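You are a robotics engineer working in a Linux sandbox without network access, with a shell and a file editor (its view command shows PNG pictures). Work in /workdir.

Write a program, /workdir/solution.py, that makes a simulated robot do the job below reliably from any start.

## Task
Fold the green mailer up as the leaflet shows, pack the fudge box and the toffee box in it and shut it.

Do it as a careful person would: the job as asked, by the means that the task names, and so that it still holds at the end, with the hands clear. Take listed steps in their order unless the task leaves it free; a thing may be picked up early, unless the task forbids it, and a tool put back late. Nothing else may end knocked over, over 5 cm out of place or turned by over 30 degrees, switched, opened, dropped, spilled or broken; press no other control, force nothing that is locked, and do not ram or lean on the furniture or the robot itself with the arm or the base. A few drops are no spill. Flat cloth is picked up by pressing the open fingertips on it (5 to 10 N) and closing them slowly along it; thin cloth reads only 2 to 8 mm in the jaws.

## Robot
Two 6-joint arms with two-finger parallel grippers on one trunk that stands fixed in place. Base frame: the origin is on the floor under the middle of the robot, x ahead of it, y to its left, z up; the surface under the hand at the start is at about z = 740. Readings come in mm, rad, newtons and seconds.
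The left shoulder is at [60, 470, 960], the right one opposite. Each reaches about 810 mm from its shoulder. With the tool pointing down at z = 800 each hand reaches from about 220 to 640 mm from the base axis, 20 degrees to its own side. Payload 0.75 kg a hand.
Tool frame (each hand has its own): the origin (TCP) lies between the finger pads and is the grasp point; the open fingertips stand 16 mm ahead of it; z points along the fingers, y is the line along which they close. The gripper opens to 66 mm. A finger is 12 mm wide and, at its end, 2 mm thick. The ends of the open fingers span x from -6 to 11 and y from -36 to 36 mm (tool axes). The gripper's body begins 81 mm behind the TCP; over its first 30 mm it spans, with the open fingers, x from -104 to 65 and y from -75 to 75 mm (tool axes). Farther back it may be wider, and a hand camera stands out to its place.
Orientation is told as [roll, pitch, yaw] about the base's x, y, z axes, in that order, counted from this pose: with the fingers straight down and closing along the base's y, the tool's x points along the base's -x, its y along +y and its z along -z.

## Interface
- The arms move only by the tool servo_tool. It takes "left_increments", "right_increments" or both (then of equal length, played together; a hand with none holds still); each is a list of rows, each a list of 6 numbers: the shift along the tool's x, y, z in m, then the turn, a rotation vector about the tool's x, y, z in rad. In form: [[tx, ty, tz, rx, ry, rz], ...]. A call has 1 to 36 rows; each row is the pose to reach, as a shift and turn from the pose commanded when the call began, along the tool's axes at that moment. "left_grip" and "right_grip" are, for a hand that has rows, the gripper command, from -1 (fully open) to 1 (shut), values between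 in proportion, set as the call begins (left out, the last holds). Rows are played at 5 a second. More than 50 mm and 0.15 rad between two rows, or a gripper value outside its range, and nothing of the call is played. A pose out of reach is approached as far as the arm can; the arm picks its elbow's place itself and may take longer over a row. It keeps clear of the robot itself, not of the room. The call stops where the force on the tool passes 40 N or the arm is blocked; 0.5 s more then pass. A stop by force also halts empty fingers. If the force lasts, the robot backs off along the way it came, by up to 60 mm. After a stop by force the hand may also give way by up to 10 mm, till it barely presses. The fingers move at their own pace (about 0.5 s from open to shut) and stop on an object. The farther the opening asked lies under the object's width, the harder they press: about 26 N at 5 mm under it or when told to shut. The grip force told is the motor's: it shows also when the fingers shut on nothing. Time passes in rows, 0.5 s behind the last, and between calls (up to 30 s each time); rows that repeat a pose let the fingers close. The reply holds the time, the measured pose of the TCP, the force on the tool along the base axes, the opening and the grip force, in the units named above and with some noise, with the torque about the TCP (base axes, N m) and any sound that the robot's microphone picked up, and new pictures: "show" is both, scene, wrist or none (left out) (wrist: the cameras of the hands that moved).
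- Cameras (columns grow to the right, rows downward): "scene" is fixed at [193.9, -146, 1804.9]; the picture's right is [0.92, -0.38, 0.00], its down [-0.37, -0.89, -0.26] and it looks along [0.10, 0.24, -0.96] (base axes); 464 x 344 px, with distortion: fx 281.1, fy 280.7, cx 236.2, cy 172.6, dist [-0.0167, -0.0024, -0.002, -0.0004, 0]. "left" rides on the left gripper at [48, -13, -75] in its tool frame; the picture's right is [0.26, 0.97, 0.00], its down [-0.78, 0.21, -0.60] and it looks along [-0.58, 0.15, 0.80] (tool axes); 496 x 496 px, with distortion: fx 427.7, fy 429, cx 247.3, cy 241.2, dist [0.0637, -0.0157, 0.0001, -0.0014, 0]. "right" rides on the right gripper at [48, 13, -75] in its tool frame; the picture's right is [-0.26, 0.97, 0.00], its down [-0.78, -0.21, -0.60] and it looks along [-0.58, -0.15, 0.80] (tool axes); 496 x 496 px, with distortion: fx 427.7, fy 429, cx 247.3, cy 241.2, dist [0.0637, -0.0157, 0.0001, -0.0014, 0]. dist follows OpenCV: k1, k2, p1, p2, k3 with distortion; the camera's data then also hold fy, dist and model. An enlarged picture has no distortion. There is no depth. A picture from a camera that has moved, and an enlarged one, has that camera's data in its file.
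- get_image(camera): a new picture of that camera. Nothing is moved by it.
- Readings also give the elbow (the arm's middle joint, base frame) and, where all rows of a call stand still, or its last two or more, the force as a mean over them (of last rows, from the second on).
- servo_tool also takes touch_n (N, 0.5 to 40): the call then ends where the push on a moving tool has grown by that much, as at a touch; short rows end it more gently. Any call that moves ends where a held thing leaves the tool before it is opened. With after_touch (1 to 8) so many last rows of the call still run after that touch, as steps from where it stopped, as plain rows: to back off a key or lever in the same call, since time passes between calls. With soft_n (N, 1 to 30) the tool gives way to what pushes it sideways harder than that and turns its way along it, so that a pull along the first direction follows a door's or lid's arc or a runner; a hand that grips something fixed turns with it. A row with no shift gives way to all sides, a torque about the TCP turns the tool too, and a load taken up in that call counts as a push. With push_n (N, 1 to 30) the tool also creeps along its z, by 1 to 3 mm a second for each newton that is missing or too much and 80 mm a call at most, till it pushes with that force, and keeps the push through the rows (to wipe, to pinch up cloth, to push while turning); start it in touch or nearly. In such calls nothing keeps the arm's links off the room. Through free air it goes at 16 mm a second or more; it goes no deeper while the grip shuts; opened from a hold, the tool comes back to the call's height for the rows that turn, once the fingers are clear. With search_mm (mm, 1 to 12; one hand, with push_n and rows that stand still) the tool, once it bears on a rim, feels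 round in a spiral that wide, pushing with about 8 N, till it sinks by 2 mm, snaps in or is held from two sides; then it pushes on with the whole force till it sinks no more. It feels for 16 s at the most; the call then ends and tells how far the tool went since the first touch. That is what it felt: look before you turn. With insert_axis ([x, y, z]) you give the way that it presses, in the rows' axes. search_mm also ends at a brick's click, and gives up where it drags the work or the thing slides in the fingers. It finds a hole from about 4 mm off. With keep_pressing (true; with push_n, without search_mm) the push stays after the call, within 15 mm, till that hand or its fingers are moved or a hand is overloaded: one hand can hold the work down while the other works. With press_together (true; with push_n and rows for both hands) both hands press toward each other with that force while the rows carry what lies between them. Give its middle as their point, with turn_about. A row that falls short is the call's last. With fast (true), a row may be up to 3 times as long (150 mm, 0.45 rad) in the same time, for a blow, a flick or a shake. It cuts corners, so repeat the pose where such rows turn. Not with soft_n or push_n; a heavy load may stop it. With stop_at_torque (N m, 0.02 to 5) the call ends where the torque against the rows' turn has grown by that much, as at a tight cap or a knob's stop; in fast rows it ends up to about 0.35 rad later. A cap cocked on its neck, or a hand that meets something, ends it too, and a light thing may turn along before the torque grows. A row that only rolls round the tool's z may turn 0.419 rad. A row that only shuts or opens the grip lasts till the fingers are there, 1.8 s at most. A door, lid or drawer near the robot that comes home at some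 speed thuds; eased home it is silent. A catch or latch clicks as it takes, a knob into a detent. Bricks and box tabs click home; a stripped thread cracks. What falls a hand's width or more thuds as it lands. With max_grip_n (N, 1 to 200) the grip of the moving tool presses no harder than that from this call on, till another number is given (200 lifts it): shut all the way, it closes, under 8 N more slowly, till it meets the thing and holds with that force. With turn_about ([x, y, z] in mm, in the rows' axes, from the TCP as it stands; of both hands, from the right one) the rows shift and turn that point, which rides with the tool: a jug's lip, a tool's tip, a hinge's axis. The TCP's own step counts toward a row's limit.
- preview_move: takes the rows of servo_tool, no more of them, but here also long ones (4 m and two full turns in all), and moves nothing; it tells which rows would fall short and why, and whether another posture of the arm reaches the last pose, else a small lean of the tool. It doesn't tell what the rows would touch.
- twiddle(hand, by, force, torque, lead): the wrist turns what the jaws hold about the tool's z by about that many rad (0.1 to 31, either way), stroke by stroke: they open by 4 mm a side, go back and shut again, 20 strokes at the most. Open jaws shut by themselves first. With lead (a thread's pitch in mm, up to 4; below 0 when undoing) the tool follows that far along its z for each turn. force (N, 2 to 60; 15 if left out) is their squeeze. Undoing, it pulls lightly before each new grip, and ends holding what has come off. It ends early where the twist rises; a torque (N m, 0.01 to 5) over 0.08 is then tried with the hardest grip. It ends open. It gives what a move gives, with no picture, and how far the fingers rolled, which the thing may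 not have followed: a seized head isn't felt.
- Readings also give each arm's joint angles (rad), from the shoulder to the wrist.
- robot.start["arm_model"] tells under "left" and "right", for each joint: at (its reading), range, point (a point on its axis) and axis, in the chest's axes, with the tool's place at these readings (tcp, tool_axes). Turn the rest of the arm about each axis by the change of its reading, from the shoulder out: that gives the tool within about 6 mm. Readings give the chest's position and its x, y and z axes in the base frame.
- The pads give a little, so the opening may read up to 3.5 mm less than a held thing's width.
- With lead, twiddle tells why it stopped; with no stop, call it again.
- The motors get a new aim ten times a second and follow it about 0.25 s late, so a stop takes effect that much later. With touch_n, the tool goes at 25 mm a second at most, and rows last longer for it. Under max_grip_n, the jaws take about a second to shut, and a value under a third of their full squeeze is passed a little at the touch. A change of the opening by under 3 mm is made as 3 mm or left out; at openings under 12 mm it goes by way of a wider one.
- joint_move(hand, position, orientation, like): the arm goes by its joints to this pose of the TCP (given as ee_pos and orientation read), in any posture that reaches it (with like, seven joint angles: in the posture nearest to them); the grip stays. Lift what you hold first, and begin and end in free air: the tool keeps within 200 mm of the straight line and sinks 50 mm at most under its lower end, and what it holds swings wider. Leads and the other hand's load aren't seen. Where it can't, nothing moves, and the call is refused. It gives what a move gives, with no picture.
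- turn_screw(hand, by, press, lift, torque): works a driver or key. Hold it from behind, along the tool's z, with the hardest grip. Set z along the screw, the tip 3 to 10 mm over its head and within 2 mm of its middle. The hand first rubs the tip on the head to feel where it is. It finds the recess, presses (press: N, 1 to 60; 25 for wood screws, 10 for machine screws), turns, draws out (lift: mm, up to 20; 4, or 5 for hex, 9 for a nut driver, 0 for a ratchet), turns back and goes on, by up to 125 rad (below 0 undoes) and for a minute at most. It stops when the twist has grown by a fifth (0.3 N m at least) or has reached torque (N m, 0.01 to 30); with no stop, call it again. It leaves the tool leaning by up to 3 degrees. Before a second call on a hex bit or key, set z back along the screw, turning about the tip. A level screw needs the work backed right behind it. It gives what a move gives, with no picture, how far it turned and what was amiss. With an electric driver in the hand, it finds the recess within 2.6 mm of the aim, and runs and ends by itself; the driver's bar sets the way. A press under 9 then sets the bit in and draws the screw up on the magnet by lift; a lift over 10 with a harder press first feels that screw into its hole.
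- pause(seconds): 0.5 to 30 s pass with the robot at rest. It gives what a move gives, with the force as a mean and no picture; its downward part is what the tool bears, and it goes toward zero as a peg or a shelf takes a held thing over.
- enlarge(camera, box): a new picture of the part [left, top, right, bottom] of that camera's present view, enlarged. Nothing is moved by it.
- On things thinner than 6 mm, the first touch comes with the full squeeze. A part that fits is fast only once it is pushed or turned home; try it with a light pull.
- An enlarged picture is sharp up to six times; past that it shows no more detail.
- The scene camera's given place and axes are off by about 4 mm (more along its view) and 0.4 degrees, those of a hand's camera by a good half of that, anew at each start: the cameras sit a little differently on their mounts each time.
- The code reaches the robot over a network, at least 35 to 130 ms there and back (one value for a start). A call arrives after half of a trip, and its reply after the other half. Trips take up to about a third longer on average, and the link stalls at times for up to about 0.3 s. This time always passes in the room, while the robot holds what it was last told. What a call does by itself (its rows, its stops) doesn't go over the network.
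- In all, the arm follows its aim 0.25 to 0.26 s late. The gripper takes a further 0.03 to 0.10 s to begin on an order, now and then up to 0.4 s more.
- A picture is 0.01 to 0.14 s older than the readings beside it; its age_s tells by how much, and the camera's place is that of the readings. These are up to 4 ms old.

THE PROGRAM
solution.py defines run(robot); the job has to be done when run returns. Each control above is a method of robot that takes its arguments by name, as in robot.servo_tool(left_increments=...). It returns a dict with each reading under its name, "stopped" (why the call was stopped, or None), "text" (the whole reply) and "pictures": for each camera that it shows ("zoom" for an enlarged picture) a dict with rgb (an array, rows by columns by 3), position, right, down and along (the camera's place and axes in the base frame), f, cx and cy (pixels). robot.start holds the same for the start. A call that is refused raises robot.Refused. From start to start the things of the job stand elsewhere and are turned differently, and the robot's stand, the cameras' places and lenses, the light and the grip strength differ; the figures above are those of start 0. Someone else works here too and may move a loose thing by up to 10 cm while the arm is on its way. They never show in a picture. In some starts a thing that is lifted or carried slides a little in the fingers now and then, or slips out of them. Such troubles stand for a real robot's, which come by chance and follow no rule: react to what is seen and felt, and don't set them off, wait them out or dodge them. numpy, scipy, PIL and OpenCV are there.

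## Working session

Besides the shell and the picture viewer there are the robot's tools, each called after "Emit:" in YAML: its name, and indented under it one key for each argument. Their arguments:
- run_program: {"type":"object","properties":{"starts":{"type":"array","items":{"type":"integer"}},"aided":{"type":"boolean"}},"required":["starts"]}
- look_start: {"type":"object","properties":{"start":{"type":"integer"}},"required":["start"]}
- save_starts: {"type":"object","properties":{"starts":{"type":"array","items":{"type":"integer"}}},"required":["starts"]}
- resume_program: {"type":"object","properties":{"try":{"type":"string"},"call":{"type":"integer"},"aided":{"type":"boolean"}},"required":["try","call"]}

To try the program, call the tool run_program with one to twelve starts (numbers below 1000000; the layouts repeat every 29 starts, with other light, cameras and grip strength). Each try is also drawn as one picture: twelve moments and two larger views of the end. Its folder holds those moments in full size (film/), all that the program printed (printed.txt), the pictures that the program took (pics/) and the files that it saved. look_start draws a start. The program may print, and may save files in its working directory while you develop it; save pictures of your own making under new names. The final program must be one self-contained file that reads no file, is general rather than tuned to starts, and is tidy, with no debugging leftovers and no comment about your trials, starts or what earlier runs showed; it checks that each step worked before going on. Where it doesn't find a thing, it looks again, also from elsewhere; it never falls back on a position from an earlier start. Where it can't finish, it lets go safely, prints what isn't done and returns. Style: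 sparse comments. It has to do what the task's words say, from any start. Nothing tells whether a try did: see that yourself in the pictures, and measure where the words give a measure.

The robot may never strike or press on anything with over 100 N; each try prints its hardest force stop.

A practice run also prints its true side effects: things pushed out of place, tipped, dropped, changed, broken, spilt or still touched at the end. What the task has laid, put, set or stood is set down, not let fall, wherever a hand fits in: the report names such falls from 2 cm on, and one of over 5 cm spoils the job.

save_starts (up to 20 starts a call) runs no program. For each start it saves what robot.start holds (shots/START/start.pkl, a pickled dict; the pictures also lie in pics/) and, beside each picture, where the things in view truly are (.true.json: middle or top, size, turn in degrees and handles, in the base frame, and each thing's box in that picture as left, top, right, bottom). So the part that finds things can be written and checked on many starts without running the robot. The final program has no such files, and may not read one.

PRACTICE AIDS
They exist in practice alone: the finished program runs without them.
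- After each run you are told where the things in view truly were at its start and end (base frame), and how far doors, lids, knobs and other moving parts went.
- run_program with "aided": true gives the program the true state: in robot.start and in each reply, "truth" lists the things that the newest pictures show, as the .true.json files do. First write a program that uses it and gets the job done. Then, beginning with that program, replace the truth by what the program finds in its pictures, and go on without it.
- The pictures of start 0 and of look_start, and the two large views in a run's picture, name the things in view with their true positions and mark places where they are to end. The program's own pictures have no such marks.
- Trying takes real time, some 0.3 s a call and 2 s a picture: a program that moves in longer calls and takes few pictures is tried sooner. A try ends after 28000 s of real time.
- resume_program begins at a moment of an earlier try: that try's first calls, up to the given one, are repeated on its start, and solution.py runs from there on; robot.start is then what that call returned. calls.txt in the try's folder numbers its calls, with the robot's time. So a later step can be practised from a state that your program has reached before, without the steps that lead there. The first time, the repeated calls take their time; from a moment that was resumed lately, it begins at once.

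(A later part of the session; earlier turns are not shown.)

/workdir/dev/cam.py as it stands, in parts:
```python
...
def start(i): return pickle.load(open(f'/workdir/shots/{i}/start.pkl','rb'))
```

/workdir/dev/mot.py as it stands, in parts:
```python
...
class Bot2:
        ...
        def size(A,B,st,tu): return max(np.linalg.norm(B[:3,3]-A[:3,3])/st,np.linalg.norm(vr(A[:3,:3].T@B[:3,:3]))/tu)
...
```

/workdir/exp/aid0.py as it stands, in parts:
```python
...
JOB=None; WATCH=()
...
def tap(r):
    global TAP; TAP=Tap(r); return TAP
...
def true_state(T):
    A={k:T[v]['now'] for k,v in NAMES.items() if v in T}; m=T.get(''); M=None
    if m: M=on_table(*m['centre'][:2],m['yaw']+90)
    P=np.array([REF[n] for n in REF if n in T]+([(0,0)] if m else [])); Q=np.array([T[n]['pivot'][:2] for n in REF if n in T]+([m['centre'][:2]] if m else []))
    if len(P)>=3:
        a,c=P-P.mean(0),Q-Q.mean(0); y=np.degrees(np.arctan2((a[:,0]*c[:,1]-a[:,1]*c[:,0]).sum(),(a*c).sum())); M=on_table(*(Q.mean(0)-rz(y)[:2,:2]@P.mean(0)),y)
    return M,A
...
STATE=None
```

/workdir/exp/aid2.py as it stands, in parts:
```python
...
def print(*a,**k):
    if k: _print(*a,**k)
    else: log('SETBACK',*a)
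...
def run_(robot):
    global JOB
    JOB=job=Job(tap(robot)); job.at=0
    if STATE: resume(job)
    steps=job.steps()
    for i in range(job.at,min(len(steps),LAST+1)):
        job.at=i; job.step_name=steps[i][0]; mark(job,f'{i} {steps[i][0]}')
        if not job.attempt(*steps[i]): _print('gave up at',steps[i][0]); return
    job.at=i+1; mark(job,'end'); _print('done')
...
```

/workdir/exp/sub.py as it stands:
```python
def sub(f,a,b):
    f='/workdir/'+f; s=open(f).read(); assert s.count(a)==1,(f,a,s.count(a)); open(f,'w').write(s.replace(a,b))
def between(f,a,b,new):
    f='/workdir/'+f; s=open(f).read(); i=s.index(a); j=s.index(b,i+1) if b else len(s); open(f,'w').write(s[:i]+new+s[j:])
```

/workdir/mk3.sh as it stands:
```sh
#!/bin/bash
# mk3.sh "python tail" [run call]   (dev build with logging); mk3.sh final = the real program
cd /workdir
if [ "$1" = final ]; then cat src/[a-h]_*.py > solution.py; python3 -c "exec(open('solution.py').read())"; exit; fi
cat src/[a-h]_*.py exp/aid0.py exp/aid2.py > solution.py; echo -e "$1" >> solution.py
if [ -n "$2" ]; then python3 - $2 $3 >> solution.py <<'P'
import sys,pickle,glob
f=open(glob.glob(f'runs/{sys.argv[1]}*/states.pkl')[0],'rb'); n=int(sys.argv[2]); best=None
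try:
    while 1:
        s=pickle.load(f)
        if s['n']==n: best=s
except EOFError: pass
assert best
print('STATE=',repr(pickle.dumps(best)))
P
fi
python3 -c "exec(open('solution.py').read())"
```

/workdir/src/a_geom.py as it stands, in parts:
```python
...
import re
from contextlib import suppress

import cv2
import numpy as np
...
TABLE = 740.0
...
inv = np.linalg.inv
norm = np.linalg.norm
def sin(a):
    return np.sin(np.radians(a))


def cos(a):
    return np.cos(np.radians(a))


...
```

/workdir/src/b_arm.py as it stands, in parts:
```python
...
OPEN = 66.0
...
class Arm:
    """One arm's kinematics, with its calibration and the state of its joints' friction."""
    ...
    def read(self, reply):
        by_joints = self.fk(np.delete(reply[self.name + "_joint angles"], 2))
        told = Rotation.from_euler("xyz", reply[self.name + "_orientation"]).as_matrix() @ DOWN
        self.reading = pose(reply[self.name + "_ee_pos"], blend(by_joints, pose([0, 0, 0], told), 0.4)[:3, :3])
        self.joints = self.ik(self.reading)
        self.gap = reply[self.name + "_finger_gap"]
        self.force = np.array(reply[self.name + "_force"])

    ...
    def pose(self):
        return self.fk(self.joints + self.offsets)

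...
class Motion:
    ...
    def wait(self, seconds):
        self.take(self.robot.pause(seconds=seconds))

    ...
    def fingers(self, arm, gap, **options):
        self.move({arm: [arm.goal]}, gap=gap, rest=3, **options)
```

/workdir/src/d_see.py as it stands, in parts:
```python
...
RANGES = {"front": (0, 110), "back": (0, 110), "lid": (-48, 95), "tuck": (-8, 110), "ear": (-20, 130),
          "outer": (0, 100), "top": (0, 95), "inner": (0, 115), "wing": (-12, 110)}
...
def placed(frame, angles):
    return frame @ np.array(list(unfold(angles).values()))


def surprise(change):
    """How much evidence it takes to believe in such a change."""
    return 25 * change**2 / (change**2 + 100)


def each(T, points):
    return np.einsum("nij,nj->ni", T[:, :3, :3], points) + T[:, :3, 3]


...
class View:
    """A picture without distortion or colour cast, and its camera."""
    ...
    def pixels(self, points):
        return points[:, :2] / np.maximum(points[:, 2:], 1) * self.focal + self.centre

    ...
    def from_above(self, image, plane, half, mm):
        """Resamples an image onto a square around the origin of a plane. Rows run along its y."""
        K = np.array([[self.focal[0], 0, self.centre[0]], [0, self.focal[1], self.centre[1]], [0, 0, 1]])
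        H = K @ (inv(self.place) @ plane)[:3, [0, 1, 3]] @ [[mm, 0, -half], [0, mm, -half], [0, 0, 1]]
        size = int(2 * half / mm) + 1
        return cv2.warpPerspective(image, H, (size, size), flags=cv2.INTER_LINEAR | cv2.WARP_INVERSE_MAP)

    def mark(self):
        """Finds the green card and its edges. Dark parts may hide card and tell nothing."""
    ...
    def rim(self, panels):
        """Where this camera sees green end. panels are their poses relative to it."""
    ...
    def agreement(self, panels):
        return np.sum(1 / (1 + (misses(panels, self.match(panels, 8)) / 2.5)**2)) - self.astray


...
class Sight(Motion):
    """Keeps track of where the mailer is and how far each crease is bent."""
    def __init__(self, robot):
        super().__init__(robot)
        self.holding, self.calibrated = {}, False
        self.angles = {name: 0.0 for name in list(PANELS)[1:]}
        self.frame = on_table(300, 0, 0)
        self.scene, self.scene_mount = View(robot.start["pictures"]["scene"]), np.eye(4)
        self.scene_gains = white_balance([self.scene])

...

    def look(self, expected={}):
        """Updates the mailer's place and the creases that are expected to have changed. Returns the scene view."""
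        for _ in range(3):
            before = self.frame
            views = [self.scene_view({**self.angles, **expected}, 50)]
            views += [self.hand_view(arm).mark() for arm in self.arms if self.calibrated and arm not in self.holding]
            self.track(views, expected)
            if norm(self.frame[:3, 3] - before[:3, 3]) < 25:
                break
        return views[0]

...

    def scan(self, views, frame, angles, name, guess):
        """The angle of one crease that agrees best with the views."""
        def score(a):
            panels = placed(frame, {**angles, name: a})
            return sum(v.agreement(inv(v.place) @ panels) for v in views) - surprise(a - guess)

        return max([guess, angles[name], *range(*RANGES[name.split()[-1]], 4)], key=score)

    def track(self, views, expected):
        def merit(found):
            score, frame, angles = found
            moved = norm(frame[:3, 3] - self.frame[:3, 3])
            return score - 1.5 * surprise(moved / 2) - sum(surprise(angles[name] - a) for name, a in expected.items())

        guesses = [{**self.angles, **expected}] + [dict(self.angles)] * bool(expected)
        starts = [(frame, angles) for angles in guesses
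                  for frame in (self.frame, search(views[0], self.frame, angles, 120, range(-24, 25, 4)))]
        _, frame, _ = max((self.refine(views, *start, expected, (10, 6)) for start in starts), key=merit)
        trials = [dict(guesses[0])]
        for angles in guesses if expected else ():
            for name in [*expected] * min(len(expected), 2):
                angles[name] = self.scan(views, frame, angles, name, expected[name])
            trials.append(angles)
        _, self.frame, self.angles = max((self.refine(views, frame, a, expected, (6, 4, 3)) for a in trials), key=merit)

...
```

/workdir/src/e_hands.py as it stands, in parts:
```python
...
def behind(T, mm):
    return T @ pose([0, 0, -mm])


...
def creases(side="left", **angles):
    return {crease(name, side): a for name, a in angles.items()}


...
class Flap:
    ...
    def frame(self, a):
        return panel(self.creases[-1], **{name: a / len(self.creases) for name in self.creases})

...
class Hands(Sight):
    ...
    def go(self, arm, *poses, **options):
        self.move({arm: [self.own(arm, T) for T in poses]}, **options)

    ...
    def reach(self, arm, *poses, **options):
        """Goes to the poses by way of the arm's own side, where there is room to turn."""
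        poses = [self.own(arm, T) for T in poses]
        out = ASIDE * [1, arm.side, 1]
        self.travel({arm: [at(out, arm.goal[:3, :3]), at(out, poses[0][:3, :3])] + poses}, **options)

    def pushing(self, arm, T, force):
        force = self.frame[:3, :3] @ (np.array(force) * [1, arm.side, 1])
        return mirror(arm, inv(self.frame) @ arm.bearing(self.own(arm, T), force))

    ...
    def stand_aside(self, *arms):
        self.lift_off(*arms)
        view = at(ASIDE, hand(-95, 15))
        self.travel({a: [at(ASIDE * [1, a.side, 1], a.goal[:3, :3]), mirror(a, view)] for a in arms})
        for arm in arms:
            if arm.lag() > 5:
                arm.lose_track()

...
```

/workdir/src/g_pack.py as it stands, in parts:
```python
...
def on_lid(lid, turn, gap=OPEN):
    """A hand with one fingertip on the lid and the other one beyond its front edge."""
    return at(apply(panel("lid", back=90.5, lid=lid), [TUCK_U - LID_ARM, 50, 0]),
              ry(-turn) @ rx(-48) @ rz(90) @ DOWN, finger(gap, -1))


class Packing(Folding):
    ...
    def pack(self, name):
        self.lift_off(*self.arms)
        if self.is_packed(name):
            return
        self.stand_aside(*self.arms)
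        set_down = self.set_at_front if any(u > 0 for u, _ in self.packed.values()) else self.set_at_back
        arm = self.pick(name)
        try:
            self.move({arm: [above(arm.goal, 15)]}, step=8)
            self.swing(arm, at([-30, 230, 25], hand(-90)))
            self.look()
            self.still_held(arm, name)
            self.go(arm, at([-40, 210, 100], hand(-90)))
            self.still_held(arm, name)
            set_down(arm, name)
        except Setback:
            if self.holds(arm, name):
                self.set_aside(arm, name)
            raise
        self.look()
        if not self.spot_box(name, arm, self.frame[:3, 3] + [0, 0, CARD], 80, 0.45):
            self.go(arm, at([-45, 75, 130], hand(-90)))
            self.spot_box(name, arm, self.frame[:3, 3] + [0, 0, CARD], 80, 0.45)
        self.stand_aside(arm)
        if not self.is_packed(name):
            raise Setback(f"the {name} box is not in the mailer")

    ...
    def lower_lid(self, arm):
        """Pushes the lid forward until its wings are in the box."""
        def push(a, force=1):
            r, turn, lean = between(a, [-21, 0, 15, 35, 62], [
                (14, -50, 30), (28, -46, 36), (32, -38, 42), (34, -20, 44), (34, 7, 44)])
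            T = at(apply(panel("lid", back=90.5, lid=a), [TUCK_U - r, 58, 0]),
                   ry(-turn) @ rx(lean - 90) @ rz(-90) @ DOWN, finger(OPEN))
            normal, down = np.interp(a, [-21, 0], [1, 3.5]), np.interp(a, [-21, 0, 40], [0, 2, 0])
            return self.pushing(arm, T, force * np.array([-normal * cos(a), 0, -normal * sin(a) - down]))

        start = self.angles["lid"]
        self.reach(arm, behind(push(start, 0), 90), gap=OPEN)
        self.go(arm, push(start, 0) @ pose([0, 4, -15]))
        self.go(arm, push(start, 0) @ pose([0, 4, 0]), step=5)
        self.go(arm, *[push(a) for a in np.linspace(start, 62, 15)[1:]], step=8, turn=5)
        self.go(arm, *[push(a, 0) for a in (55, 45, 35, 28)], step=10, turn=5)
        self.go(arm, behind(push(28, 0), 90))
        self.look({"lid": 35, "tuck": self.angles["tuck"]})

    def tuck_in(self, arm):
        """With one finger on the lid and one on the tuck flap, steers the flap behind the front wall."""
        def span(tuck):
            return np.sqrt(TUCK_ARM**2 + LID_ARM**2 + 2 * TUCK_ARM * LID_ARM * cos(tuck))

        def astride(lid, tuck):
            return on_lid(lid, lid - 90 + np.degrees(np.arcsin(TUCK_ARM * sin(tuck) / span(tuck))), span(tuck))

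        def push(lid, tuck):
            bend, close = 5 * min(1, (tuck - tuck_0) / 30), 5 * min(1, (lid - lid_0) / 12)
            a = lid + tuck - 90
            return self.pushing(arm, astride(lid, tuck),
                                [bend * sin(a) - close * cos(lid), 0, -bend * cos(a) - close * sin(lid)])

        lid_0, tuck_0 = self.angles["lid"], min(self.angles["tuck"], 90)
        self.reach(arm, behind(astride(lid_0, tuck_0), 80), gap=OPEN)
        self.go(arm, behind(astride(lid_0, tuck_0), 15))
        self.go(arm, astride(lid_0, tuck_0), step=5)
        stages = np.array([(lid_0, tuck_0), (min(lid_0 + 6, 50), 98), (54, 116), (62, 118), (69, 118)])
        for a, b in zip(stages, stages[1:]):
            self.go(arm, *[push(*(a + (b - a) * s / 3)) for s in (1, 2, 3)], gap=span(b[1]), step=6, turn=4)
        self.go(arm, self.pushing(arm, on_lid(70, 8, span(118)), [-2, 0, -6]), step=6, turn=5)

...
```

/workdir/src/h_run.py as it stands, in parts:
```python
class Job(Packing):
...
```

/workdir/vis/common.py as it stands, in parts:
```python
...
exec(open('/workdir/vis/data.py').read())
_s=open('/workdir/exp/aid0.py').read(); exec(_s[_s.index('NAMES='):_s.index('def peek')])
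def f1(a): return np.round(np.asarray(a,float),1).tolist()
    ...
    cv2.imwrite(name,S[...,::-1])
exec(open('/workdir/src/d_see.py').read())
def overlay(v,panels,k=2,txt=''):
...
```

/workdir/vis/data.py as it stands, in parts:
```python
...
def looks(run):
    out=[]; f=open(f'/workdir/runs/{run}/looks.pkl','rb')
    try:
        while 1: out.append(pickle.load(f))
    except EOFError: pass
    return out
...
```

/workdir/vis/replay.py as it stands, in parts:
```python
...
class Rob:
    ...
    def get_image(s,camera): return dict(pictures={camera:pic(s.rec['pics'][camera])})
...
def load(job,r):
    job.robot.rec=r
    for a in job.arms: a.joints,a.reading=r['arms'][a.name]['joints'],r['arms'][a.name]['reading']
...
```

```bash
cd /workdir && sed -n '/MARK 1 /,/MARK 2 /p' runs/075_start33/log.txt | cut -c1-140; sed -n '/MARK 1[67] packing the toffee/,/MARK 1[78]/p' runs/072_start18/log.txt | cut -c1-140 | head -14; python3 - <<'E'
import pickle,cv2,numpy as np
ims=[]
for d,ns in (('075_start33',(24,26,29,33)),('072_start18',(487,490))):
    f=open(f'/workdir/runs/{d}/looks.pkl','rb')
    try:
        while 1:
            s=pickle.load(f)
            if s['kind']=='box' and s['n'] in ns:
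                for c,p in s['pics'].items(): ims.append(cv2.resize(cv2.imdecode(p['png'],1)[...,::-1],(330,330)))
    except EOFError: pass
while len(ims)<6: ims.append(ims[0]*0)
cv2.imwrite('/workdir/pics/z.png',np.vstack([np.hstack(ims[:3]),np.hstack(ims[3:6])]))
E
```

```text
#21 MARK 1 clearing the table t 16 Fmax [12.0, 16.0]
#23    toffee l 220 0.30 [180.0, 532.3] 90 true [373.0, -355.0, 750.0] 71.0 0 [-173.3, -468.0]
#24    toffee r 220 0.87 [371.9, -351.7] 70 true [373.0, -355.0, 750.0] 71.0 0 [-173.3, -468.0]
#26    toffee r 110 0.73 [354.4, -364.0] 72 true [345.0, -373.0, 750.0] 72.0 0 [-205.9, -474.7]
#29    toffee r 110 0.58 [321.7, -387.0] 72 true [321.0, -389.0, 750.0] 72.0 0 [-234.0, -481.0]
#32    toffee r 110 0.97 [321.7, -387.0] 72 true [321.0, -389.0, 750.0] 72.0 0 [-234.0, -481.0]
#36    toffee r 8 0.68 [321.7, -387.0] 73 true [321.0, -389.0, 750.0] 72.0 0 [-234.0, -481.0]
#45    fudge l 220 0.99 [420.9, 393.4] 7 true [427.0, 391.0, 751.0] 7.0 0 [145.9, 208.4]
#47    fudge l 110 0.98 [420.9, 393.4] 7 true [427.0, 391.0, 751.0] 7.0 0 [145.9, 208.4]
#49    fudge l 8 0.69 [420.9, 393.4] 7 true [427.0, 391.0, 751.0] 7.0 0 [145.9, 208.4]
#56 MARK 2 laying out the blank t 66 Fmax [12.0, 11.0]
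#481 MARK 16 packing the toffee box t 964 Fmax [19.0, 14.0]
#487    toffee r 110 0.75 [369.3, -490.0] 58 true [374.0, -490.0, 750.0] 59.0 0 [-5.9, -504.2]
#490    toffee r 110 0.54 [325.3, -509.6] 58 true [337.0, -507.0, 750.0] 60.0 0 [-42.5, -522.0]
#493    toffee l 220 0.13 [392.8, 337.4] 88 true [337.0, -507.0, 750.0] 60.0 0 [-42.5, -522.0]
#494    toffee r 220 0.61 [325.9, -509.0] 59 true [337.0, -507.0, 750.0] 60.0 0 [-42.5, -522.0]
#496    toffee r 110 0.95 [325.3, -509.8] 58 true [337.0, -507.0, 750.0] 60.0 0 [-42.5, -522.0]
#498    toffee r 8 0.71 [325.3, -509.8] 58 true [337.0, -507.0, 750.0] 60.0 0 [-42.5, -522.0]
#505    (390,14,-1.3) F90 B89 l-25 t76 |e90,- s-,-,95 w- |e90,90 s90,92,87 w93
#514    (394,15,-1.3) F90 B89 l-24 t76 |e-,- s-,85,- w91 |e90,90 s90,92,87 w93
#515    toffee r 80 0.67 [428.8, -22.6] 88 true [430.0, -21.0, 753.0] 89.0 0 [36.4, -35.0]
#516 MARK 17 packing the fudge box t 1031 Fmax [12.0, 15.0]
```

View /workdir/pics/z.png

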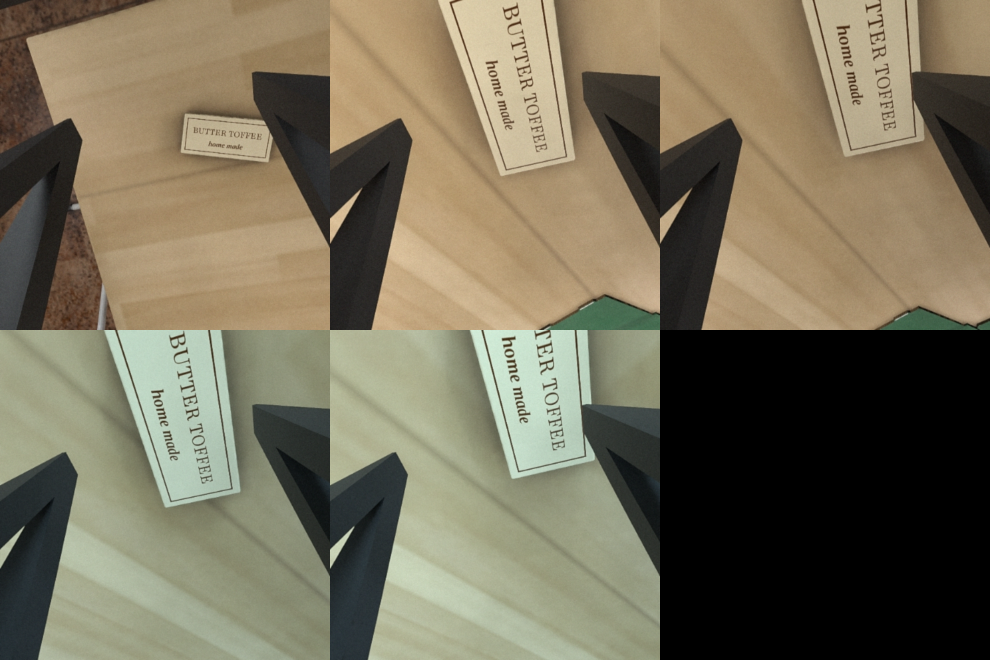

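```bash
cd /workdir && export OMP_NUM_THREADS=1 OPENBLAS_NUM_THREADS=1 && sed -i 's/if arm.lag() > 5:/if arm.lag() > 9:/' src/e_hands.py && python3 - <<'E'
import glob,pickle
for f in sorted(glob.glob('/workdir/src/[a-d]_*.py')): exec(open(f).read())
ims=[]
for s in range(29):
    v=View(pickle.load(open(f'/workdir/shots/{s}/start.pkl','rb'))['pictures']['scene'])
    im=v.from_above(v.rgb,pose([450,0,TABLE]),720,6).clip(0,255).astype(np.uint8)
    def px(x,y): return (int((x-450+720)/6),int((y+720)/6))
    for sd in(1,-1): cv2.rectangle(im,px(325,sd*450-45),px(445,sd*450+45),(0,0,255),1)
    cv2.rectangle(im,px(150,-260),px(616,260),(255,0,255),1)
    im=np.ascontiguousarray(im[::-1,60:190]); cv2.putText(im,str(s),(2,14),0,.5,(255,255,255),1); ims.append(im)
ims.append(ims[0]*0)
cv2.imwrite('/workdir/pics/z.png',np.vstack([np.hstack(ims[i:i+10]) for i in(0,10,20)])[...,::-1])
E
```

```text
(no output)
```

View /workdir/pics/z.png

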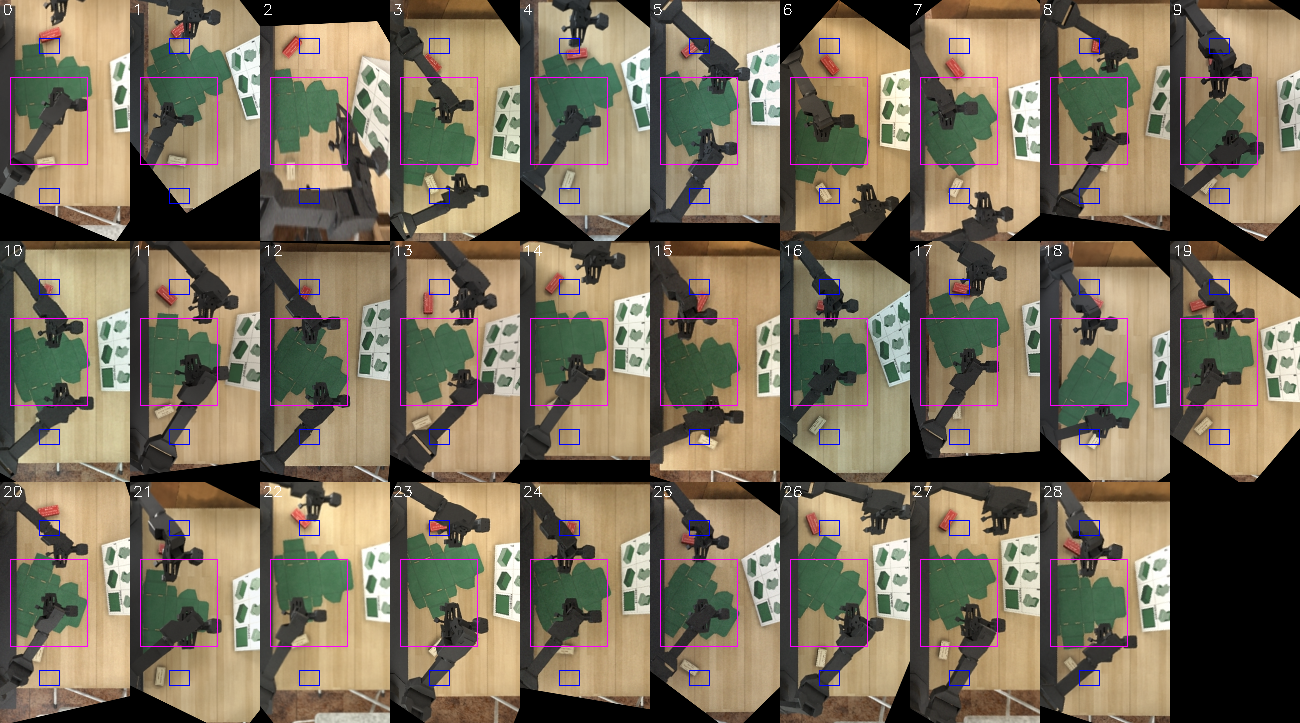

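```bash
cd /workdir && export OMP_NUM_THREADS=1 OPENBLAS_NUM_THREADS=1 && grep "MARK 1[678]" runs/075_start29/log.txt | cut -c1-60; cat > exp/t_out.py <<'E'
_ti=Packing.tuck_in; NT=[0]
def ti(self,arm):
    NT[0]+=1
    if NT[0]>1: return _ti(self,arm)
    a=self.angles['lid']
    self.reach(arm,behind(on_lid(a,-10),80),gap=OPEN); self.go(arm,behind(on_lid(a,-10),10))
    self.go(arm,*[self.pushing(arm,on_lid(x,-10),[-3*cos(x),0,-3*sin(x)]) for x in np.linspace(a,70,6)],step=6,turn=5)
Packing.tuck_in=ti
E
./mk3.sh "$(cat exp/t_out.py)" 075_start29 554
```

```text
#501 MARK 16 packing the fudge box t 922 Fmax [21.0, 13.0]
#529 MARK 17 packing the toffee box t 973 Fmax [14.0, 8.0]
#554 MARK 18 shutting the lid t 1007 Fmax [8.0, 20.0]
```

Emit:
resume_program:
  try: "075_start29"
  call: 554
  aided: true

```text
start 29: the program ran to its end; ended at 1007 s after 0 calls; force stops 0; side effects: none; picture: runs/076_start29/film.png
truly, at the start (base frame, mm): green mailer middle [302.0, 195.0, 741.0], turned -84.0 degrees; fudge box middle [382.0, 494.0, 751.0], turned 18.0 degrees; green mailer inside top [306.0, 196.0, 743.0], turned -84.0 degrees; toffee box middle [359.0, -255.0, 750.0], turned -170.0 degrees; green mailer right wall top middle [320.0, 15.0, 741.0], turned to 0.0 degrees (shut 90.0, open 0.0); green mailer right outer wall middle [317.0, 53.0, 741.0], turned to 0.0 degrees (shut 90.0, open 0.0); green mailer right inner wall middle [324.0, -22.0, 741.0], turned to 0.0 degrees (shut 90.0, open 0.0); green mailer right front ear middle [217.0, 51.0, 741.0], turned to -0.0 degrees (shut 90.0, open 0.0); green mailer right back ear middle [415.0, 71.0, 741.0], turned to 0.0 degrees (shut 90.0, open 0.0); green mailer front wall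 middle [202.0, 185.0, 741.0], turned to 0.0 degrees (shut 90.0, open 0.0); green mailer back wall middle [403.0, 205.0, 741.0], turned to -0.0 degrees (shut 90.0, open 0.0); green mailer right lid wing middle [515.0, 93.0, 741.0], turned to 0.0 degrees (shut 90.0, open 0.0); green mailer left wall top middle [284.0, 375.0, 741.0], turned to 0.0 degrees (shut 90.0, open 0.0); green mailer left back ear middle [388.0, 340.0, 741.0], turned to 0.0 degrees (shut 90.0, open 0.0); green mailer left inner wall middle [281.0, 412.0, 741.0], turned to 0.0 degrees (shut 90.0, open 0.0); green mailer left outer wall middle [288.0, 338.0, 741.0], turned to 0.0 degrees (shut 90.0, open 0.0)
truly, at the end (base frame, mm): green mailer middle [381.0, 5.0, 741.0], turned -89.0 degrees; fudge box middle [419.0, 16.0, 754.0], turned -89.0 degrees; green mailer inside top [385.0, 5.0, 743.0], turned -89.0 degrees; toffee box middle [361.0, -11.0, 753.0], turned -89.0 degrees; green mailer left wall top middle [379.0, 111.0, 811.0], turned to 82.8 degrees (shut 90.0, open 0.0); green mailer left lid wing middle [446.0, 102.0, 881.0], turned to 93.7 degrees (shut 90.0, open 0.0); green mailer right wall top middle [382.0, -100.0, 811.0], turned to 82.7 degrees (shut 90.0, open 0.0); green mailer left outer wall middle [379.0, 114.0, 776.0], turned to 89.6 degrees (shut 90.0, open 0.0); green mailer right lid wing middle [449.0, -89.0, 881.0], turned to 92.7 degrees (shut 90.0, open 0.0); green mailer left front ear middle [342.0, 110.0, 775.0], turned to 89.6 degrees (shut 90.0, open 0.0); green mailer left inner wall middle [379.0, 107.0, 777.0], turned to 96.6 degrees (shut 90.0, open 0.0); green mailer right outer wall middle [382.0, -103.0, 776.0], turned to 89.6 degrees (shut 90.0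, open 0.0); green mailer left back ear middle [416.0, 111.0, 775.0], turned to 89.6 degrees (shut 90.0, open 0.0); green mailer right inner wall middle [382.0, -96.0, 777.0], turned to 96.6 degrees (shut 90.0, open 0.0); green mailer lid middle [471.0, 7.0, 871.0], turned to -21.3 degrees (shut 90.0, open 0.0); green mailer tuck flap middle [470.0, 7.0, 949.0], turned to 75.7 degrees (shut 90.0, open 0.0)
truly, parts that move: green mailer right wall top turns from 90 (shut) to 0 (open) degrees: 0 at the start, 0 to 102 on the way, 82.7 at the end; green mailer right outer wall turns from 90 (shut) to 0 (open) degrees: 0 at the start, 0 to 90.3 on the way, 89.6 at the end; green mailer right inner wall turns from 90 (shut) to 0 (open) degrees: 0 at the start, 0 to 109.1 on the way, 96.6 at the end; green mailer right front ear turns from 90 (shut) to 0 (open) degrees: -0 at the start, -26.5 to 148 on the way, 89.6 at the end; green mailer right back ear turns from 90 (shut) to 0 (open) degrees: 0 at the start, -12.7 to 144.2 on the way, 89.6 at the end; green mailer front wall turns from 90 (shut) to 0 (open) degrees: 0 at the start, 0 to 146 on the way, 89 at the end; green mailer back wall turns from 90 (shut) to 0 (open) degrees: -0 at the start, -0 to 115.3 on the way, 89.7 at the end; green mailer right lid wing turns from 90 (shut) to 0 (open) degrees: 0 at the start, 0 to 156.3 on the way, 92.7 at the end
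crash
```

```bash
cd /workdir && tail -12 runs/076_start29/log.txt | cut -c1-200
```

```text
            ~~~^^^^^^^^^^^^
  File "solution.py", line 1346, in __init__
    super().__init__(robot)
    ~~~~~~~~~~~~~~~~^^^^^^^
  File "solution.py", line 943, in __init__
    super().__init__(robot)
    ~~~~~~~~~~~~~~~~^^^^^^^
  File "solution.py", line 571, in __init__
    self.scene, self.scene_mount = View(robot.start["pictures"]["scene"]), np.eye(4)
                                        ~~~~~~~~~~~~~~~~~~~~~~~^^^^^^^^^
KeyError: 'scene'
```

```bash
cd /workdir && python3 - <<'E'
exec(open('/workdir/exp/sub.py').read())
sub('exp/aid2.py',"    JOB=job=Job(tap(robot)); job.at=0\n","    t=tap(robot)\n    if STATE: t.start=dict(t.start,pictures=robot.get_image(camera='scene')['pictures'])\n    JOB=job=Job(t); job.at=0\n")
E
./mk3.sh "$(cat exp/t_out.py)" 075_start29 554
```

```text
(no output)
```

Emit:
resume_program:
  try: "075_start29"
  call: 554
  aided: true

```text
start 29: the program ran to its end; ended at 1073 s after 32 calls; force stops 0; side effects: none; picture: runs/077_start29/film.png
truly, at the start (base frame, mm): green mailer middle [302.0, 195.0, 741.0], turned -84.0 degrees; fudge box middle [382.0, 494.0, 751.0], turned 18.0 degrees; green mailer inside top [306.0, 196.0, 743.0], turned -84.0 degrees; toffee box middle [359.0, -255.0, 750.0], turned -170.0 degrees; green mailer right wall top middle [320.0, 15.0, 741.0], turned to 0.0 degrees (shut 90.0, open 0.0); green mailer right outer wall middle [317.0, 53.0, 741.0], turned to 0.0 degrees (shut 90.0, open 0.0); green mailer right inner wall middle [324.0, -22.0, 741.0], turned to 0.0 degrees (shut 90.0, open 0.0); green mailer right front ear middle [217.0, 51.0, 741.0], turned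 to -0.0 degrees (shut 90.0, open 0.0); green mailer right back ear middle [415.0, 71.0, 741.0], turned to 0.0 degrees (shut 90.0, open 0.0); green mailer front wall middle [202.0, 185.0, 741.0], turned to 0.0 degrees (shut 90.0, open 0.0); green mailer back wall middle [403.0, 205.0, 741.0], turned to -0.0 degrees (shut 90.0, open 0.0); green mailer right lid wing middle [515.0, 93.0, 741.0], turned to 0.0 degrees (shut 90.0, open 0.0); green mailer left wall top middle [284.0, 375.0, 741.0], turned to 0.0 degrees (shut 90.0, open 0.0); green mailer left back ear middle [388.0, 340.0, 741.0], turned to 0.0 degrees (shut 90.0, open 0.0); green mailer left inner wall middle [281.0, 412.0, 741.0], turned to 0.0 degrees (shut 90.0, open 0.0); green mailer left outer wall middle [288.0, 338.0, 741.0], turned to 0.0 degrees (shut 90.0, open 0.0)
truly, at the end (base frame, mm): green mailer middle [381.0, 5.0, 741.0], turned -89.0 degrees; toffee box middle [361.0, -11.0, 753.0], turned -89.0 degrees; green mailer left lid wing middle [376.0, 101.0, 830.0], turned to 93.7 degrees (shut 90.0, open 0.0); green mailer left wall top middle [379.0, 110.0, 811.0], turned to 82.8 degrees (shut 90.0, open 0.0); green mailer right lid wing middle [379.0, -91.0, 830.0], turned to 92.7 degrees (shut 90.0, open 0.0); green mailer right wall top middle [382.0, -100.0, 811.0], turned to 86.7 degrees (shut 90.0, open 0.0); green mailer left outer wall middle [379.0, 114.0, 776.0], turned to 89.7 degrees (shut 90.0, open 0.0); green mailer left inner wall middle [379.0, 107.0, 777.0], turned to 96.6 degrees (shut 90.0, open 0.0); green mailer right outer wall middle [382.0, -103.0, 776.0], turned to 89.6 degrees (shut 90.0, open 0.0); green mailer right front ear middle [346.0, -100.0, 774.0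], turned to 89.6 degrees (shut 90.0, open 0.0); green mailer right inner wall middle [382.0, -96.0, 777.0], turned to 92.7 degrees (shut 90.0, open 0.0); green mailer tuck flap middle [315.0, 4.0, 877.0], turned to 62.5 degrees (shut 90.0, open 0.0); green mailer lid middle [394.0, 5.0, 850.0], turned to 51.2 degrees (shut 90.0, open 0.0); green mailer front wall middle [315.0, 4.0, 776.0], turned to 90.9 degrees (shut 90.0, open 0.0); green mailer back wall middle [446.0, 6.0, 776.0], turned to 91.1 degrees (shut 90.0, open 0.0)
truly, parts that move: green mailer right wall top turns from 90 (shut) to 0 (open) degrees: 0 at the start, 0 to 86.7 on the way, 86.7 at the end; green mailer right outer wall turns from 90 (shut) to 0 (open) degrees: 0 at the start, 0 to 90.3 on the way, 89.6 at the end; green mailer right inner wall turns from 90 (shut) to 0 (open) degrees: 0 at the start, 0 to 96.6 on the way, 92.7 at the end; green mailer right front ear turns from 90 (shut) to 0 (open) degrees: -0 at the start, -0 to 90 on the way, 89.6 at the end; green mailer right back ear turns from 90 (shut) to 0 (open) degrees: 0 at the start, 0 to 90 on the way, 89.6 at the end; green mailer front wall turns from 90 (shut) to 0 (open) degrees: 0 at the start, 0 to 91.1 on the way, 90.9 at the end; green mailer back wall turns from 90 (shut) to 0 (open) degrees: -0 at the start, -0 to 91.1 on the way, 91.1 at the end; green mailer right lid wing turns from 90 (shut) to 0 (open) degrees: 0 at the start, 0 to 92.7 on the way, 92.7 at the end
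done
```

```bash
cd /workdir && cut -c1-170 runs/077_start29/log.txt | head -50
```

```text
#554 MARK 18 shutting the lid t 1007 Fmax [0, 0]
#558    (381,5,0.8) F89 B90 l-21 t- |e-,- s90,83,- w94 |e90,90 s90,83,97 w93
#569    (381,5,0.8) F89 B91 l32 t77 |e-,- s-,83,97 w94 |e90,90 s90,87,93 w93
#585    (381,5,0.8) F91 B- l51 t62 |e-,90 s90,83,97 w94 |e90,- s90,87,93 w93 !lid=89 !tuck=90
#585 MARK end t 1073 Fmax [16.0, 17.0]
```

```bash
cd /workdir && export OMP_NUM_THREADS=1 OPENBLAS_NUM_THREADS=1 && ls exp | tr '\n' ' '; cat > exp/rl.py <<'E'
import glob,pickle,sys
for f in sorted(glob.glob('/workdir/src/[a-e]_*.py')): exec(open(f).read())
def looks(d):
    f=open(f'/workdir/runs/{d}/looks.pkl','rb')
    try:
        while 1: yield pickle.load(f)
    except EOFError: pass
def pic(p): return dict(p,rgb=cv2.imdecode(p['png'],1))
def views_of(s):
    v=View(pic(s['pics']['zoom']),s['gains']); v.place=v.place@s['mount']; V=[v.mark()]
    for n in('left','right'):
        if n in s['pics']:
            d=s['arms'][n]; a=Arm.__new__(Arm); a.name=n; a.side=1 if n=='left' else -1; a.shoulder=np.array([60,470*a.side,960.]); a.__dict__.update(d)
            w=View(pic(s['pics'][n]),a.gains,2); w.place=a.pose@inv(a.reading)@w.place@a.mount; V.append(w.mark())
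    return V
def draw(v,frame,ang,size=330):
    k=size/v.size.max(); im=cv2.resize(v.rgb.clip(0,255).astype(np.uint8),None,fx=k,fy=k)
    for x,y in v.edges: cv2.circle(im,(int(x*k),int(y*k)),1,(255,255,0),-1)
    for x,y in v.pixels(v.rim(inv(v.place)@placed(frame,ang))[2]): cv2.circle(im,(int(x*k),int(y*k)),1,(255,0,0),-1)
    o=np.zeros((size,size,3),np.uint8); o[:im.shape[0],:im.shape[1]]=im[:size,:size]; return o
E
python3 - <<'E'
exec(open('/workdir/exp/rl.py').read())
s=list(looks('077_start29'))[-1]; V=views_of(s); rows=[]
for lid,t in((89,90),(51,62)):
    A=dict(s['angles'],lid=lid,tuck=t); print(lid,t,[(round(v.agreement(inv(v.place)@placed(s['frame'],A))),round(v.astray),len(v.edges)) for v in V]); rows.append(np.hstack([draw(v,s['frame'],A) for v in V]))
cv2.imwrite('/workdir/pics/z.png',np.vstack(rows)[...,::-1])
E
```

```text
aid0.py aid1.py aid2.py cal0.py chk.py dbg.py dry.py f.py flat0.py g.py h.py k.py kit.py marg.py opt.py plot.py smoke.py stub.py sub.py t_find.py t_out.py x1.py x10.py x11.py x12.py x13.py x14.py x15.py x16.py x17.py x18.py x19.py x2.py x20.py x21.py x22.py x23.py x3.py x4.py x5.py x6.py x7.py x8.py x9.py y1.py y2.py 89 90 [(335, 83, 577), (42, 116, 348), (-2, 2, 5)]
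51 62 [(477, 26, 577), (194, 108, 348), (4, 1, 5)]
```

View /workdir/pics/z.png

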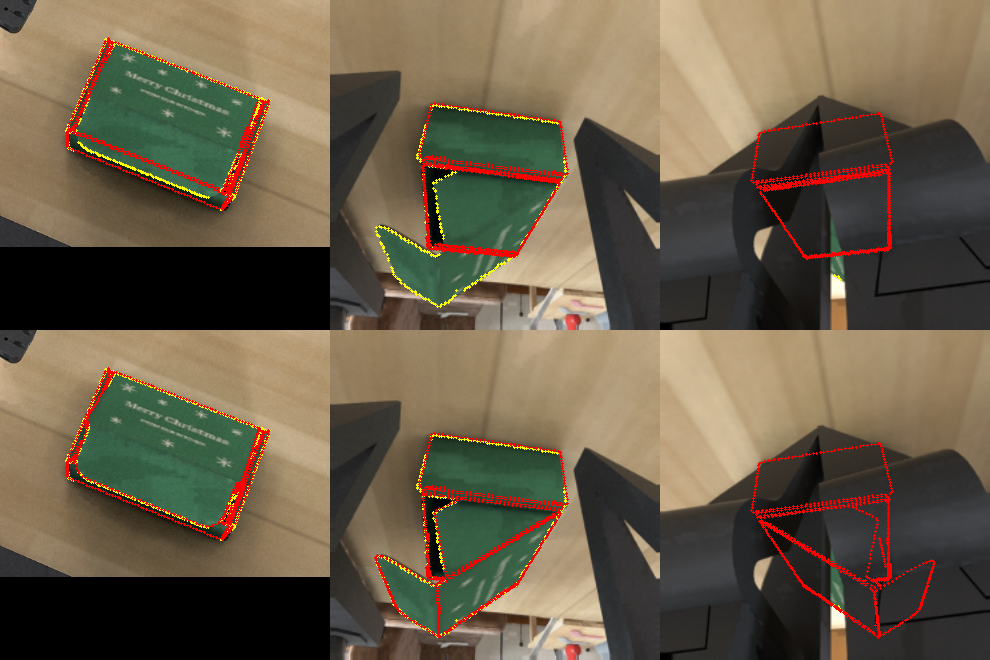

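```bash
cd /workdir && export OMP_NUM_THREADS=1 OPENBLAS_NUM_THREADS=1
cat > /tmp/ed5.py <<'E'
exec(open('/workdir/exp/sub.py').read())
D='src/d_see.py'; G='src/g_pack.py'
sub('src/a_geom.py','from contextlib import suppress\n','from contextlib import suppress\nfrom itertools import product\n')
between(D,'    def scan(','    def track(','''    def scan(self, views, frame, angles, guess):
        """Tries the guessed creases through their ranges. Returns the angles that agree best with the views."""
        def score(trial):
            panels = placed(frame, trial)
            return sum(v.agreement(inv(v.place) @ panels) for v in views) - doubt(trial, guess)

        options = [[a, angles[name], *range(*RANGES[name.split()[-1]], 4 * len(guess))] for name, a in guess.items()]
        return max(({**angles, **dict(zip(guess, values))} for values in product(*options)), key=score)

''')
sub(D,'''def each(T, points):''','''def doubt(angles, expected):
    return sum(surprise(angles[name] - a) for name, a in expected.items())


def each(T, points):''')
sub(D,'''            moved = norm(frame[:3, 3] - self.frame[:3, 3])
            return score - 1.5 * surprise(moved / 2) - sum(surprise(angles[name] - a) for name, a in expected.items())
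''','''            return score - 1.5 * surprise(norm(frame[:3, 3] - self.frame[:3, 3]) / 2) - doubt(angles, expected)
''')
sub(D,'''        trials = [dict(guesses[0])]
        for angles in guesses if expected else ():
            for name in [*expected] * min(len(expected), 2):
                angles[name] = self.scan(views, frame, angles, name, expected[name])
''','''        trials = [guesses[0]]
        if len(expected) == 2:
            guesses.append(self.scan(views, frame, self.angles, expected))
        for angles in guesses if expected else ():
            for name in [*expected] * min(len(expected), 2):
                angles = self.scan(views, frame, angles, {name: expected[name]})
''')
sub(D,'guesses = [{**self.angles, **expected}] + [dict(self.angles)] * bool(expected)','guesses = [{**self.angles, **expected}] + [self.angles] * bool(expected)')
sub(G,'''        self.stand_aside(*self.arms)
        self.wait(3)
''','''        self.stand_aside(*self.arms)
        self.fingers(self.right, OPEN)
        self.wait(3)
''')
E
python3 /tmp/ed5.py; cat > exp/rg.py <<'E'
exec(open('/workdir/exp/rl.py').read())
import time
src=open('/workdir/exp/aid0.py').read(); exec(src[src.index('NAMES='):src.index('def fmt')])
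for d in sys.argv[1:]:
    for s in looks(d):
        if s['kind']!='look' or len(s['expected'])!=2: continue
        j=Sight.__new__(Sight); j.frame,j.angles=s['prior']; t=time.time(); j.track(views_of(s),s['expected']); A=true_state(s['truth'])[1]
        ch={n:(round(s['angles'][n]),round(j.angles[n]),A.get(n)) for n in s['expected'] if abs(s['angles'][n]-j.angles[n])>3}
        print(d,s['n'],'%.1fs'%(time.time()-t),*(['CH',ch] if ch else []),flush=True)
E
python3 exp/rg.py 077_start29; L=$(ls -d runs/07[35]_start* | sed 's/runs\///'); (python3 exp/rg.py $(echo "$L" | head -12) > /tmp/rg1.txt &  python3 exp/rg.py $(echo "$L" | tail -12) > /tmp/rg2.txt; wait); cat /tmp/rg[12].txt | wc -l; grep -h CH /tmp/rg[12].txt; awk '{print $3}' /tmp/rg[12].txt | sort -n | tail -1
```

```text
077_start29 569 4.2s
077_start29 585 6.3s CH {'lid': (89, 52, 51.2), 'tuck': (90, 37, 62.5)}
Still running in the background as job /tmp/bash_jobs.1000/30a3c04db3d4 (pid 16530).
```

```bash
cd /workdir && export OMP_NUM_THREADS=1 OPENBLAS_NUM_THREADS=1 && cut -c1-170 /tmp/bash_jobs.1000/30a3c04db3d4/stdout | head -40; python3 - <<'E'
exec(open('/workdir/exp/rl.py').read())
s=list(looks('077_start29'))[-1]; V=views_of(s)
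for lid in (48,51,54): print(lid,[(t,[round(v.agreement(inv(v.place)@placed(s['frame'],dict(s['angles'],lid=lid,tuck=t)))) for v in V[:2]]) for t in (32,40,48,56,60,64,72)])
_r=Sight.refine
def r(self,views,frame,angles,loose,reaches):
    o=_r(self,views,frame,angles,loose,reaches); print(reaches,round(angles['lid']),round(angles['tuck']),'->',round(o[0]),round(o[2]['lid']),round(o[2]['tuck']),np.round(o[1][:2,3])); return o
Sight.refine=r
j=Sight.__new__(Sight); j.frame,j.angles=s['prior']; j.track(V,s['expected'])
E
```

```text
077_start29 569 4.2s
077_start29 585 6.3s CH {'lid': (89, 52, 51.2), 'tuck': (90, 37, 62.5)}
292
073_start22 558 4.0s CH {'tuck': (65, 37, 78.3)}
075_start30 570 3.9s CH {'tuck': (73, 40, 78.5)}
9.0s
48 [(32, [342, 72]), (40, [358, 61]), (48, [388, 43]), (56, [392, 14]), (60, [391, 52]), (64, [388, 114]), (72, [350, 93])]
51 [(32, [378, 117]), (40, [442, 124]), (48, [482, 67]), (56, [485, 99]), (60, [481, 183]), (64, [469, 175]), (72, [388, 79])]
54 [(32, [455, 97]), (40, [408, 81]), (48, [395, 39]), (56, [396, 97]), (60, [400, 73]), (64, [410, 26]), (72, [434, 8])]
(10, 6) 90 90 -> 390 91 90 [383.   7.]
(10, 6) 90 90 -> 390 91 90 [383.   7.]
(10, 6) 32 78 -> 290 33 75 [383.   6.]
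(10, 6) 32 78 -> 290 33 75 [383.   6.]
(6, 4, 3) 90 90 -> 404 89 90 [382.   7.]
(6, 4, 3) 84 88 -> 396 88 88 [382.   7.]
(6, 4, 3) 88 80 -> 389 89 80 [383.   7.]
(6, 4, 3) 56 20 -> 683 52 37 [382.   6.]
```

```bash
cd /workdir && export OMP_NUM_THREADS=1 OPENBLAS_NUM_THREADS=1 && cat > /tmp/ed6.py <<'E'
exec(open('/workdir/exp/sub.py').read())
G='src/g_pack.py'
sub(G,'self.look({"lid": 35, "tuck": self.angles["tuck"]})','self.look({"lid": 35})')
sub(G,'min(self.angles["tuck"], 90)','np.clip(self.angles["tuck"], 55, 90)')
E
python3 /tmp/ed6.py; ./mk3.sh "$(cat exp/t_out.py)" 075_start29 554
```

```text
(no output)
```

Emit:
resume_program:
  try: "075_start29"
  call: 554
  aided: true

```text
start 29: the program ran to its end; ended at 1158 s after 80 calls; force stops 0; side effects: none; picture: runs/078_start29/film.png
truly, at the start (base frame, mm): green mailer middle [302.0, 195.0, 741.0], turned -84.0 degrees; fudge box middle [382.0, 494.0, 751.0], turned 18.0 degrees; green mailer inside top [306.0, 196.0, 743.0], turned -84.0 degrees; toffee box middle [359.0, -255.0, 750.0], turned -170.0 degrees; green mailer right wall top middle [320.0, 15.0, 741.0], turned to 0.0 degrees (shut 90.0, open 0.0); green mailer right outer wall middle [317.0, 53.0, 741.0], turned to 0.0 degrees (shut 90.0, open 0.0); green mailer right inner wall middle [324.0, -22.0, 741.0], turned to 0.0 degrees (shut 90.0, open 0.0); green mailer right front ear middle [217.0, 51.0, 741.0], turned to -0.0 degrees (shut 90.0, open 0.0); green mailer right back ear middle [415.0, 71.0, 741.0], turned to 0.0 degrees (shut 90.0, open 0.0); green mailer front wall middle [202.0, 185.0, 741.0], turned to 0.0 degrees (shut 90.0, open 0.0); green mailer back wall middle [403.0, 205.0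, 741.0], turned to -0.0 degrees (shut 90.0, open 0.0); green mailer right lid wing middle [515.0, 93.0, 741.0], turned to 0.0 degrees (shut 90.0, open 0.0); green mailer left wall top middle [284.0, 375.0, 741.0], turned to 0.0 degrees (shut 90.0, open 0.0); green mailer left back ear middle [388.0, 340.0, 741.0], turned to 0.0 degrees (shut 90.0, open 0.0); green mailer left inner wall middle [281.0, 412.0, 741.0], turned to 0.0 degrees (shut 90.0, open 0.0); green mailer left outer wall middle [288.0, 338.0, 741.0], turned to 0.0 degrees (shut 90.0, open 0.0)
truly, at the end (base frame, mm): green mailer middle [384.0, 6.0, 741.0], turned -91.0 degrees; green mailer left wall top middle [385.0, 111.0, 811.0], turned to 82.8 degrees (shut 90.0, open 0.0); green mailer right wall top middle [382.0, -100.0, 811.0], turned to 87.3 degrees (shut 90.0, open 0.0); green mailer left outer wall middle [385.0, 114.0, 776.0], turned to 89.6 degrees (shut 90.0, open 0.0); green mailer left inner wall middle [385.0, 107.0, 777.0], turned to 96.6 degrees (shut 90.0, open 0.0); green mailer left lid wing middle [385.0, 101.0, 782.0], turned to 93.7 degrees (shut 90.0, open 0.0); green mailer right outer wall middle [382.0, -103.0, 776.0], turned to 89.6 degrees (shut 90.0, open 0.0); green mailer right inner wall middle [382.0, -96.0, 777.0], turned to 92.1 degrees (shut 90.0, open 0.0); green mailer right lid wing middle [382.0, -90.0, 782.0], turned to 92.7 degrees (shut 90.0, open 0.0); green mailer lid middle [384.0, 6.0, 808.0], turned to 91.1 degrees (shut 90.0, open 0.0); green mailer front wall middle [317.0, 7.0, 776.0], turned to 89.5 degrees (shut 90.0, open 0.0); green mailer tuck flap middle [320.0, 7.0, 775.0], turned to 88.5 degrees (shut 90.0, open 0.0); green mailer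 back wall middle [450.0, 5.0, 776.0], turned to 90.9 degrees (shut 90.0, open 0.0)
truly, parts that move: green mailer right wall top turns from 90 (shut) to 0 (open) degrees: 0 at the start, 0 to 87.3 on the way, 87.3 at the end; green mailer right outer wall turns from 90 (shut) to 0 (open) degrees: 0 at the start, 0 to 90.3 on the way, 89.6 at the end; green mailer right inner wall turns from 90 (shut) to 0 (open) degrees: 0 at the start, 0 to 96.6 on the way, 92.1 at the end; green mailer right front ear turns from 90 (shut) to 0 (open) degrees: -0 at the start, -0 to 90 on the way, 89.6 at the end; green mailer right back ear turns from 90 (shut) to 0 (open) degrees: 0 at the start, 0 to 89.8 on the way, 89.6 at the end; green mailer front wall turns from 90 (shut) to 0 (open) degrees: 0 at the start, 0 to 91.1 on the way, 89.5 at the end; green mailer back wall turns from 90 (shut) to 0 (open) degrees: -0 at the start, -0 to 91.1 on the way, 90.9 at the end; green mailer right lid wing turns from 90 (shut) to 0 (open) degrees: 0 at the start, 0 to 92.7 on the way, 92.7 at the end
done
```

```bash
cd /workdir && cut -c1-170 runs/078_start29/log.txt | head -50
```

```text
#554 MARK 18 shutting the lid t 1007 Fmax [0, 0]
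#558    (381,5,0.8) F89 B90 l-21 t76 |e-,- s90,83,- w94 |e90,90 s90,83,97 w93
#569    (381,5,0.8) F89 B91 l32 t77 |e-,- s-,83,97 w94 |e90,90 s90,86,93 w93
#586    (380,5,0.8) F- B- l51 t62 |e90,90 s90,83,97 w94 |e90,- s90,86,93 w93
#586 SETBACK Setback in shutting the lid: the lid is not shut
#586 AT [([-16.5, 243.1, 148.1], [2.0, -2.0, -3.0], 66.0), ([-26.1, -254.4, 145.6], [-2.0, -1.0, 2.0], 66.0)]
#589    (380,5,0.8) F91 B91 l51 t62 |e90,- s90,83,97 w94 |e90,- s90,86,93 w93
#603    (380,5,0.8) F91 B91 l51 t62 |e90,- s90,83,97 w94 |e90,- s90,86,93 w93
#607    (380,5,0.8) F91 B91 l51 t62 |e90,- s90,83,97 w94 |e90,- s90,86,93 w93
#633    (384,6,-0.8) F90 B91 l91 t88 |e-,- s90,83,97 w94 |e90,- s90,87,92 w93
#633 MARK end t 1158 Fmax [16.0, 17.0]
```

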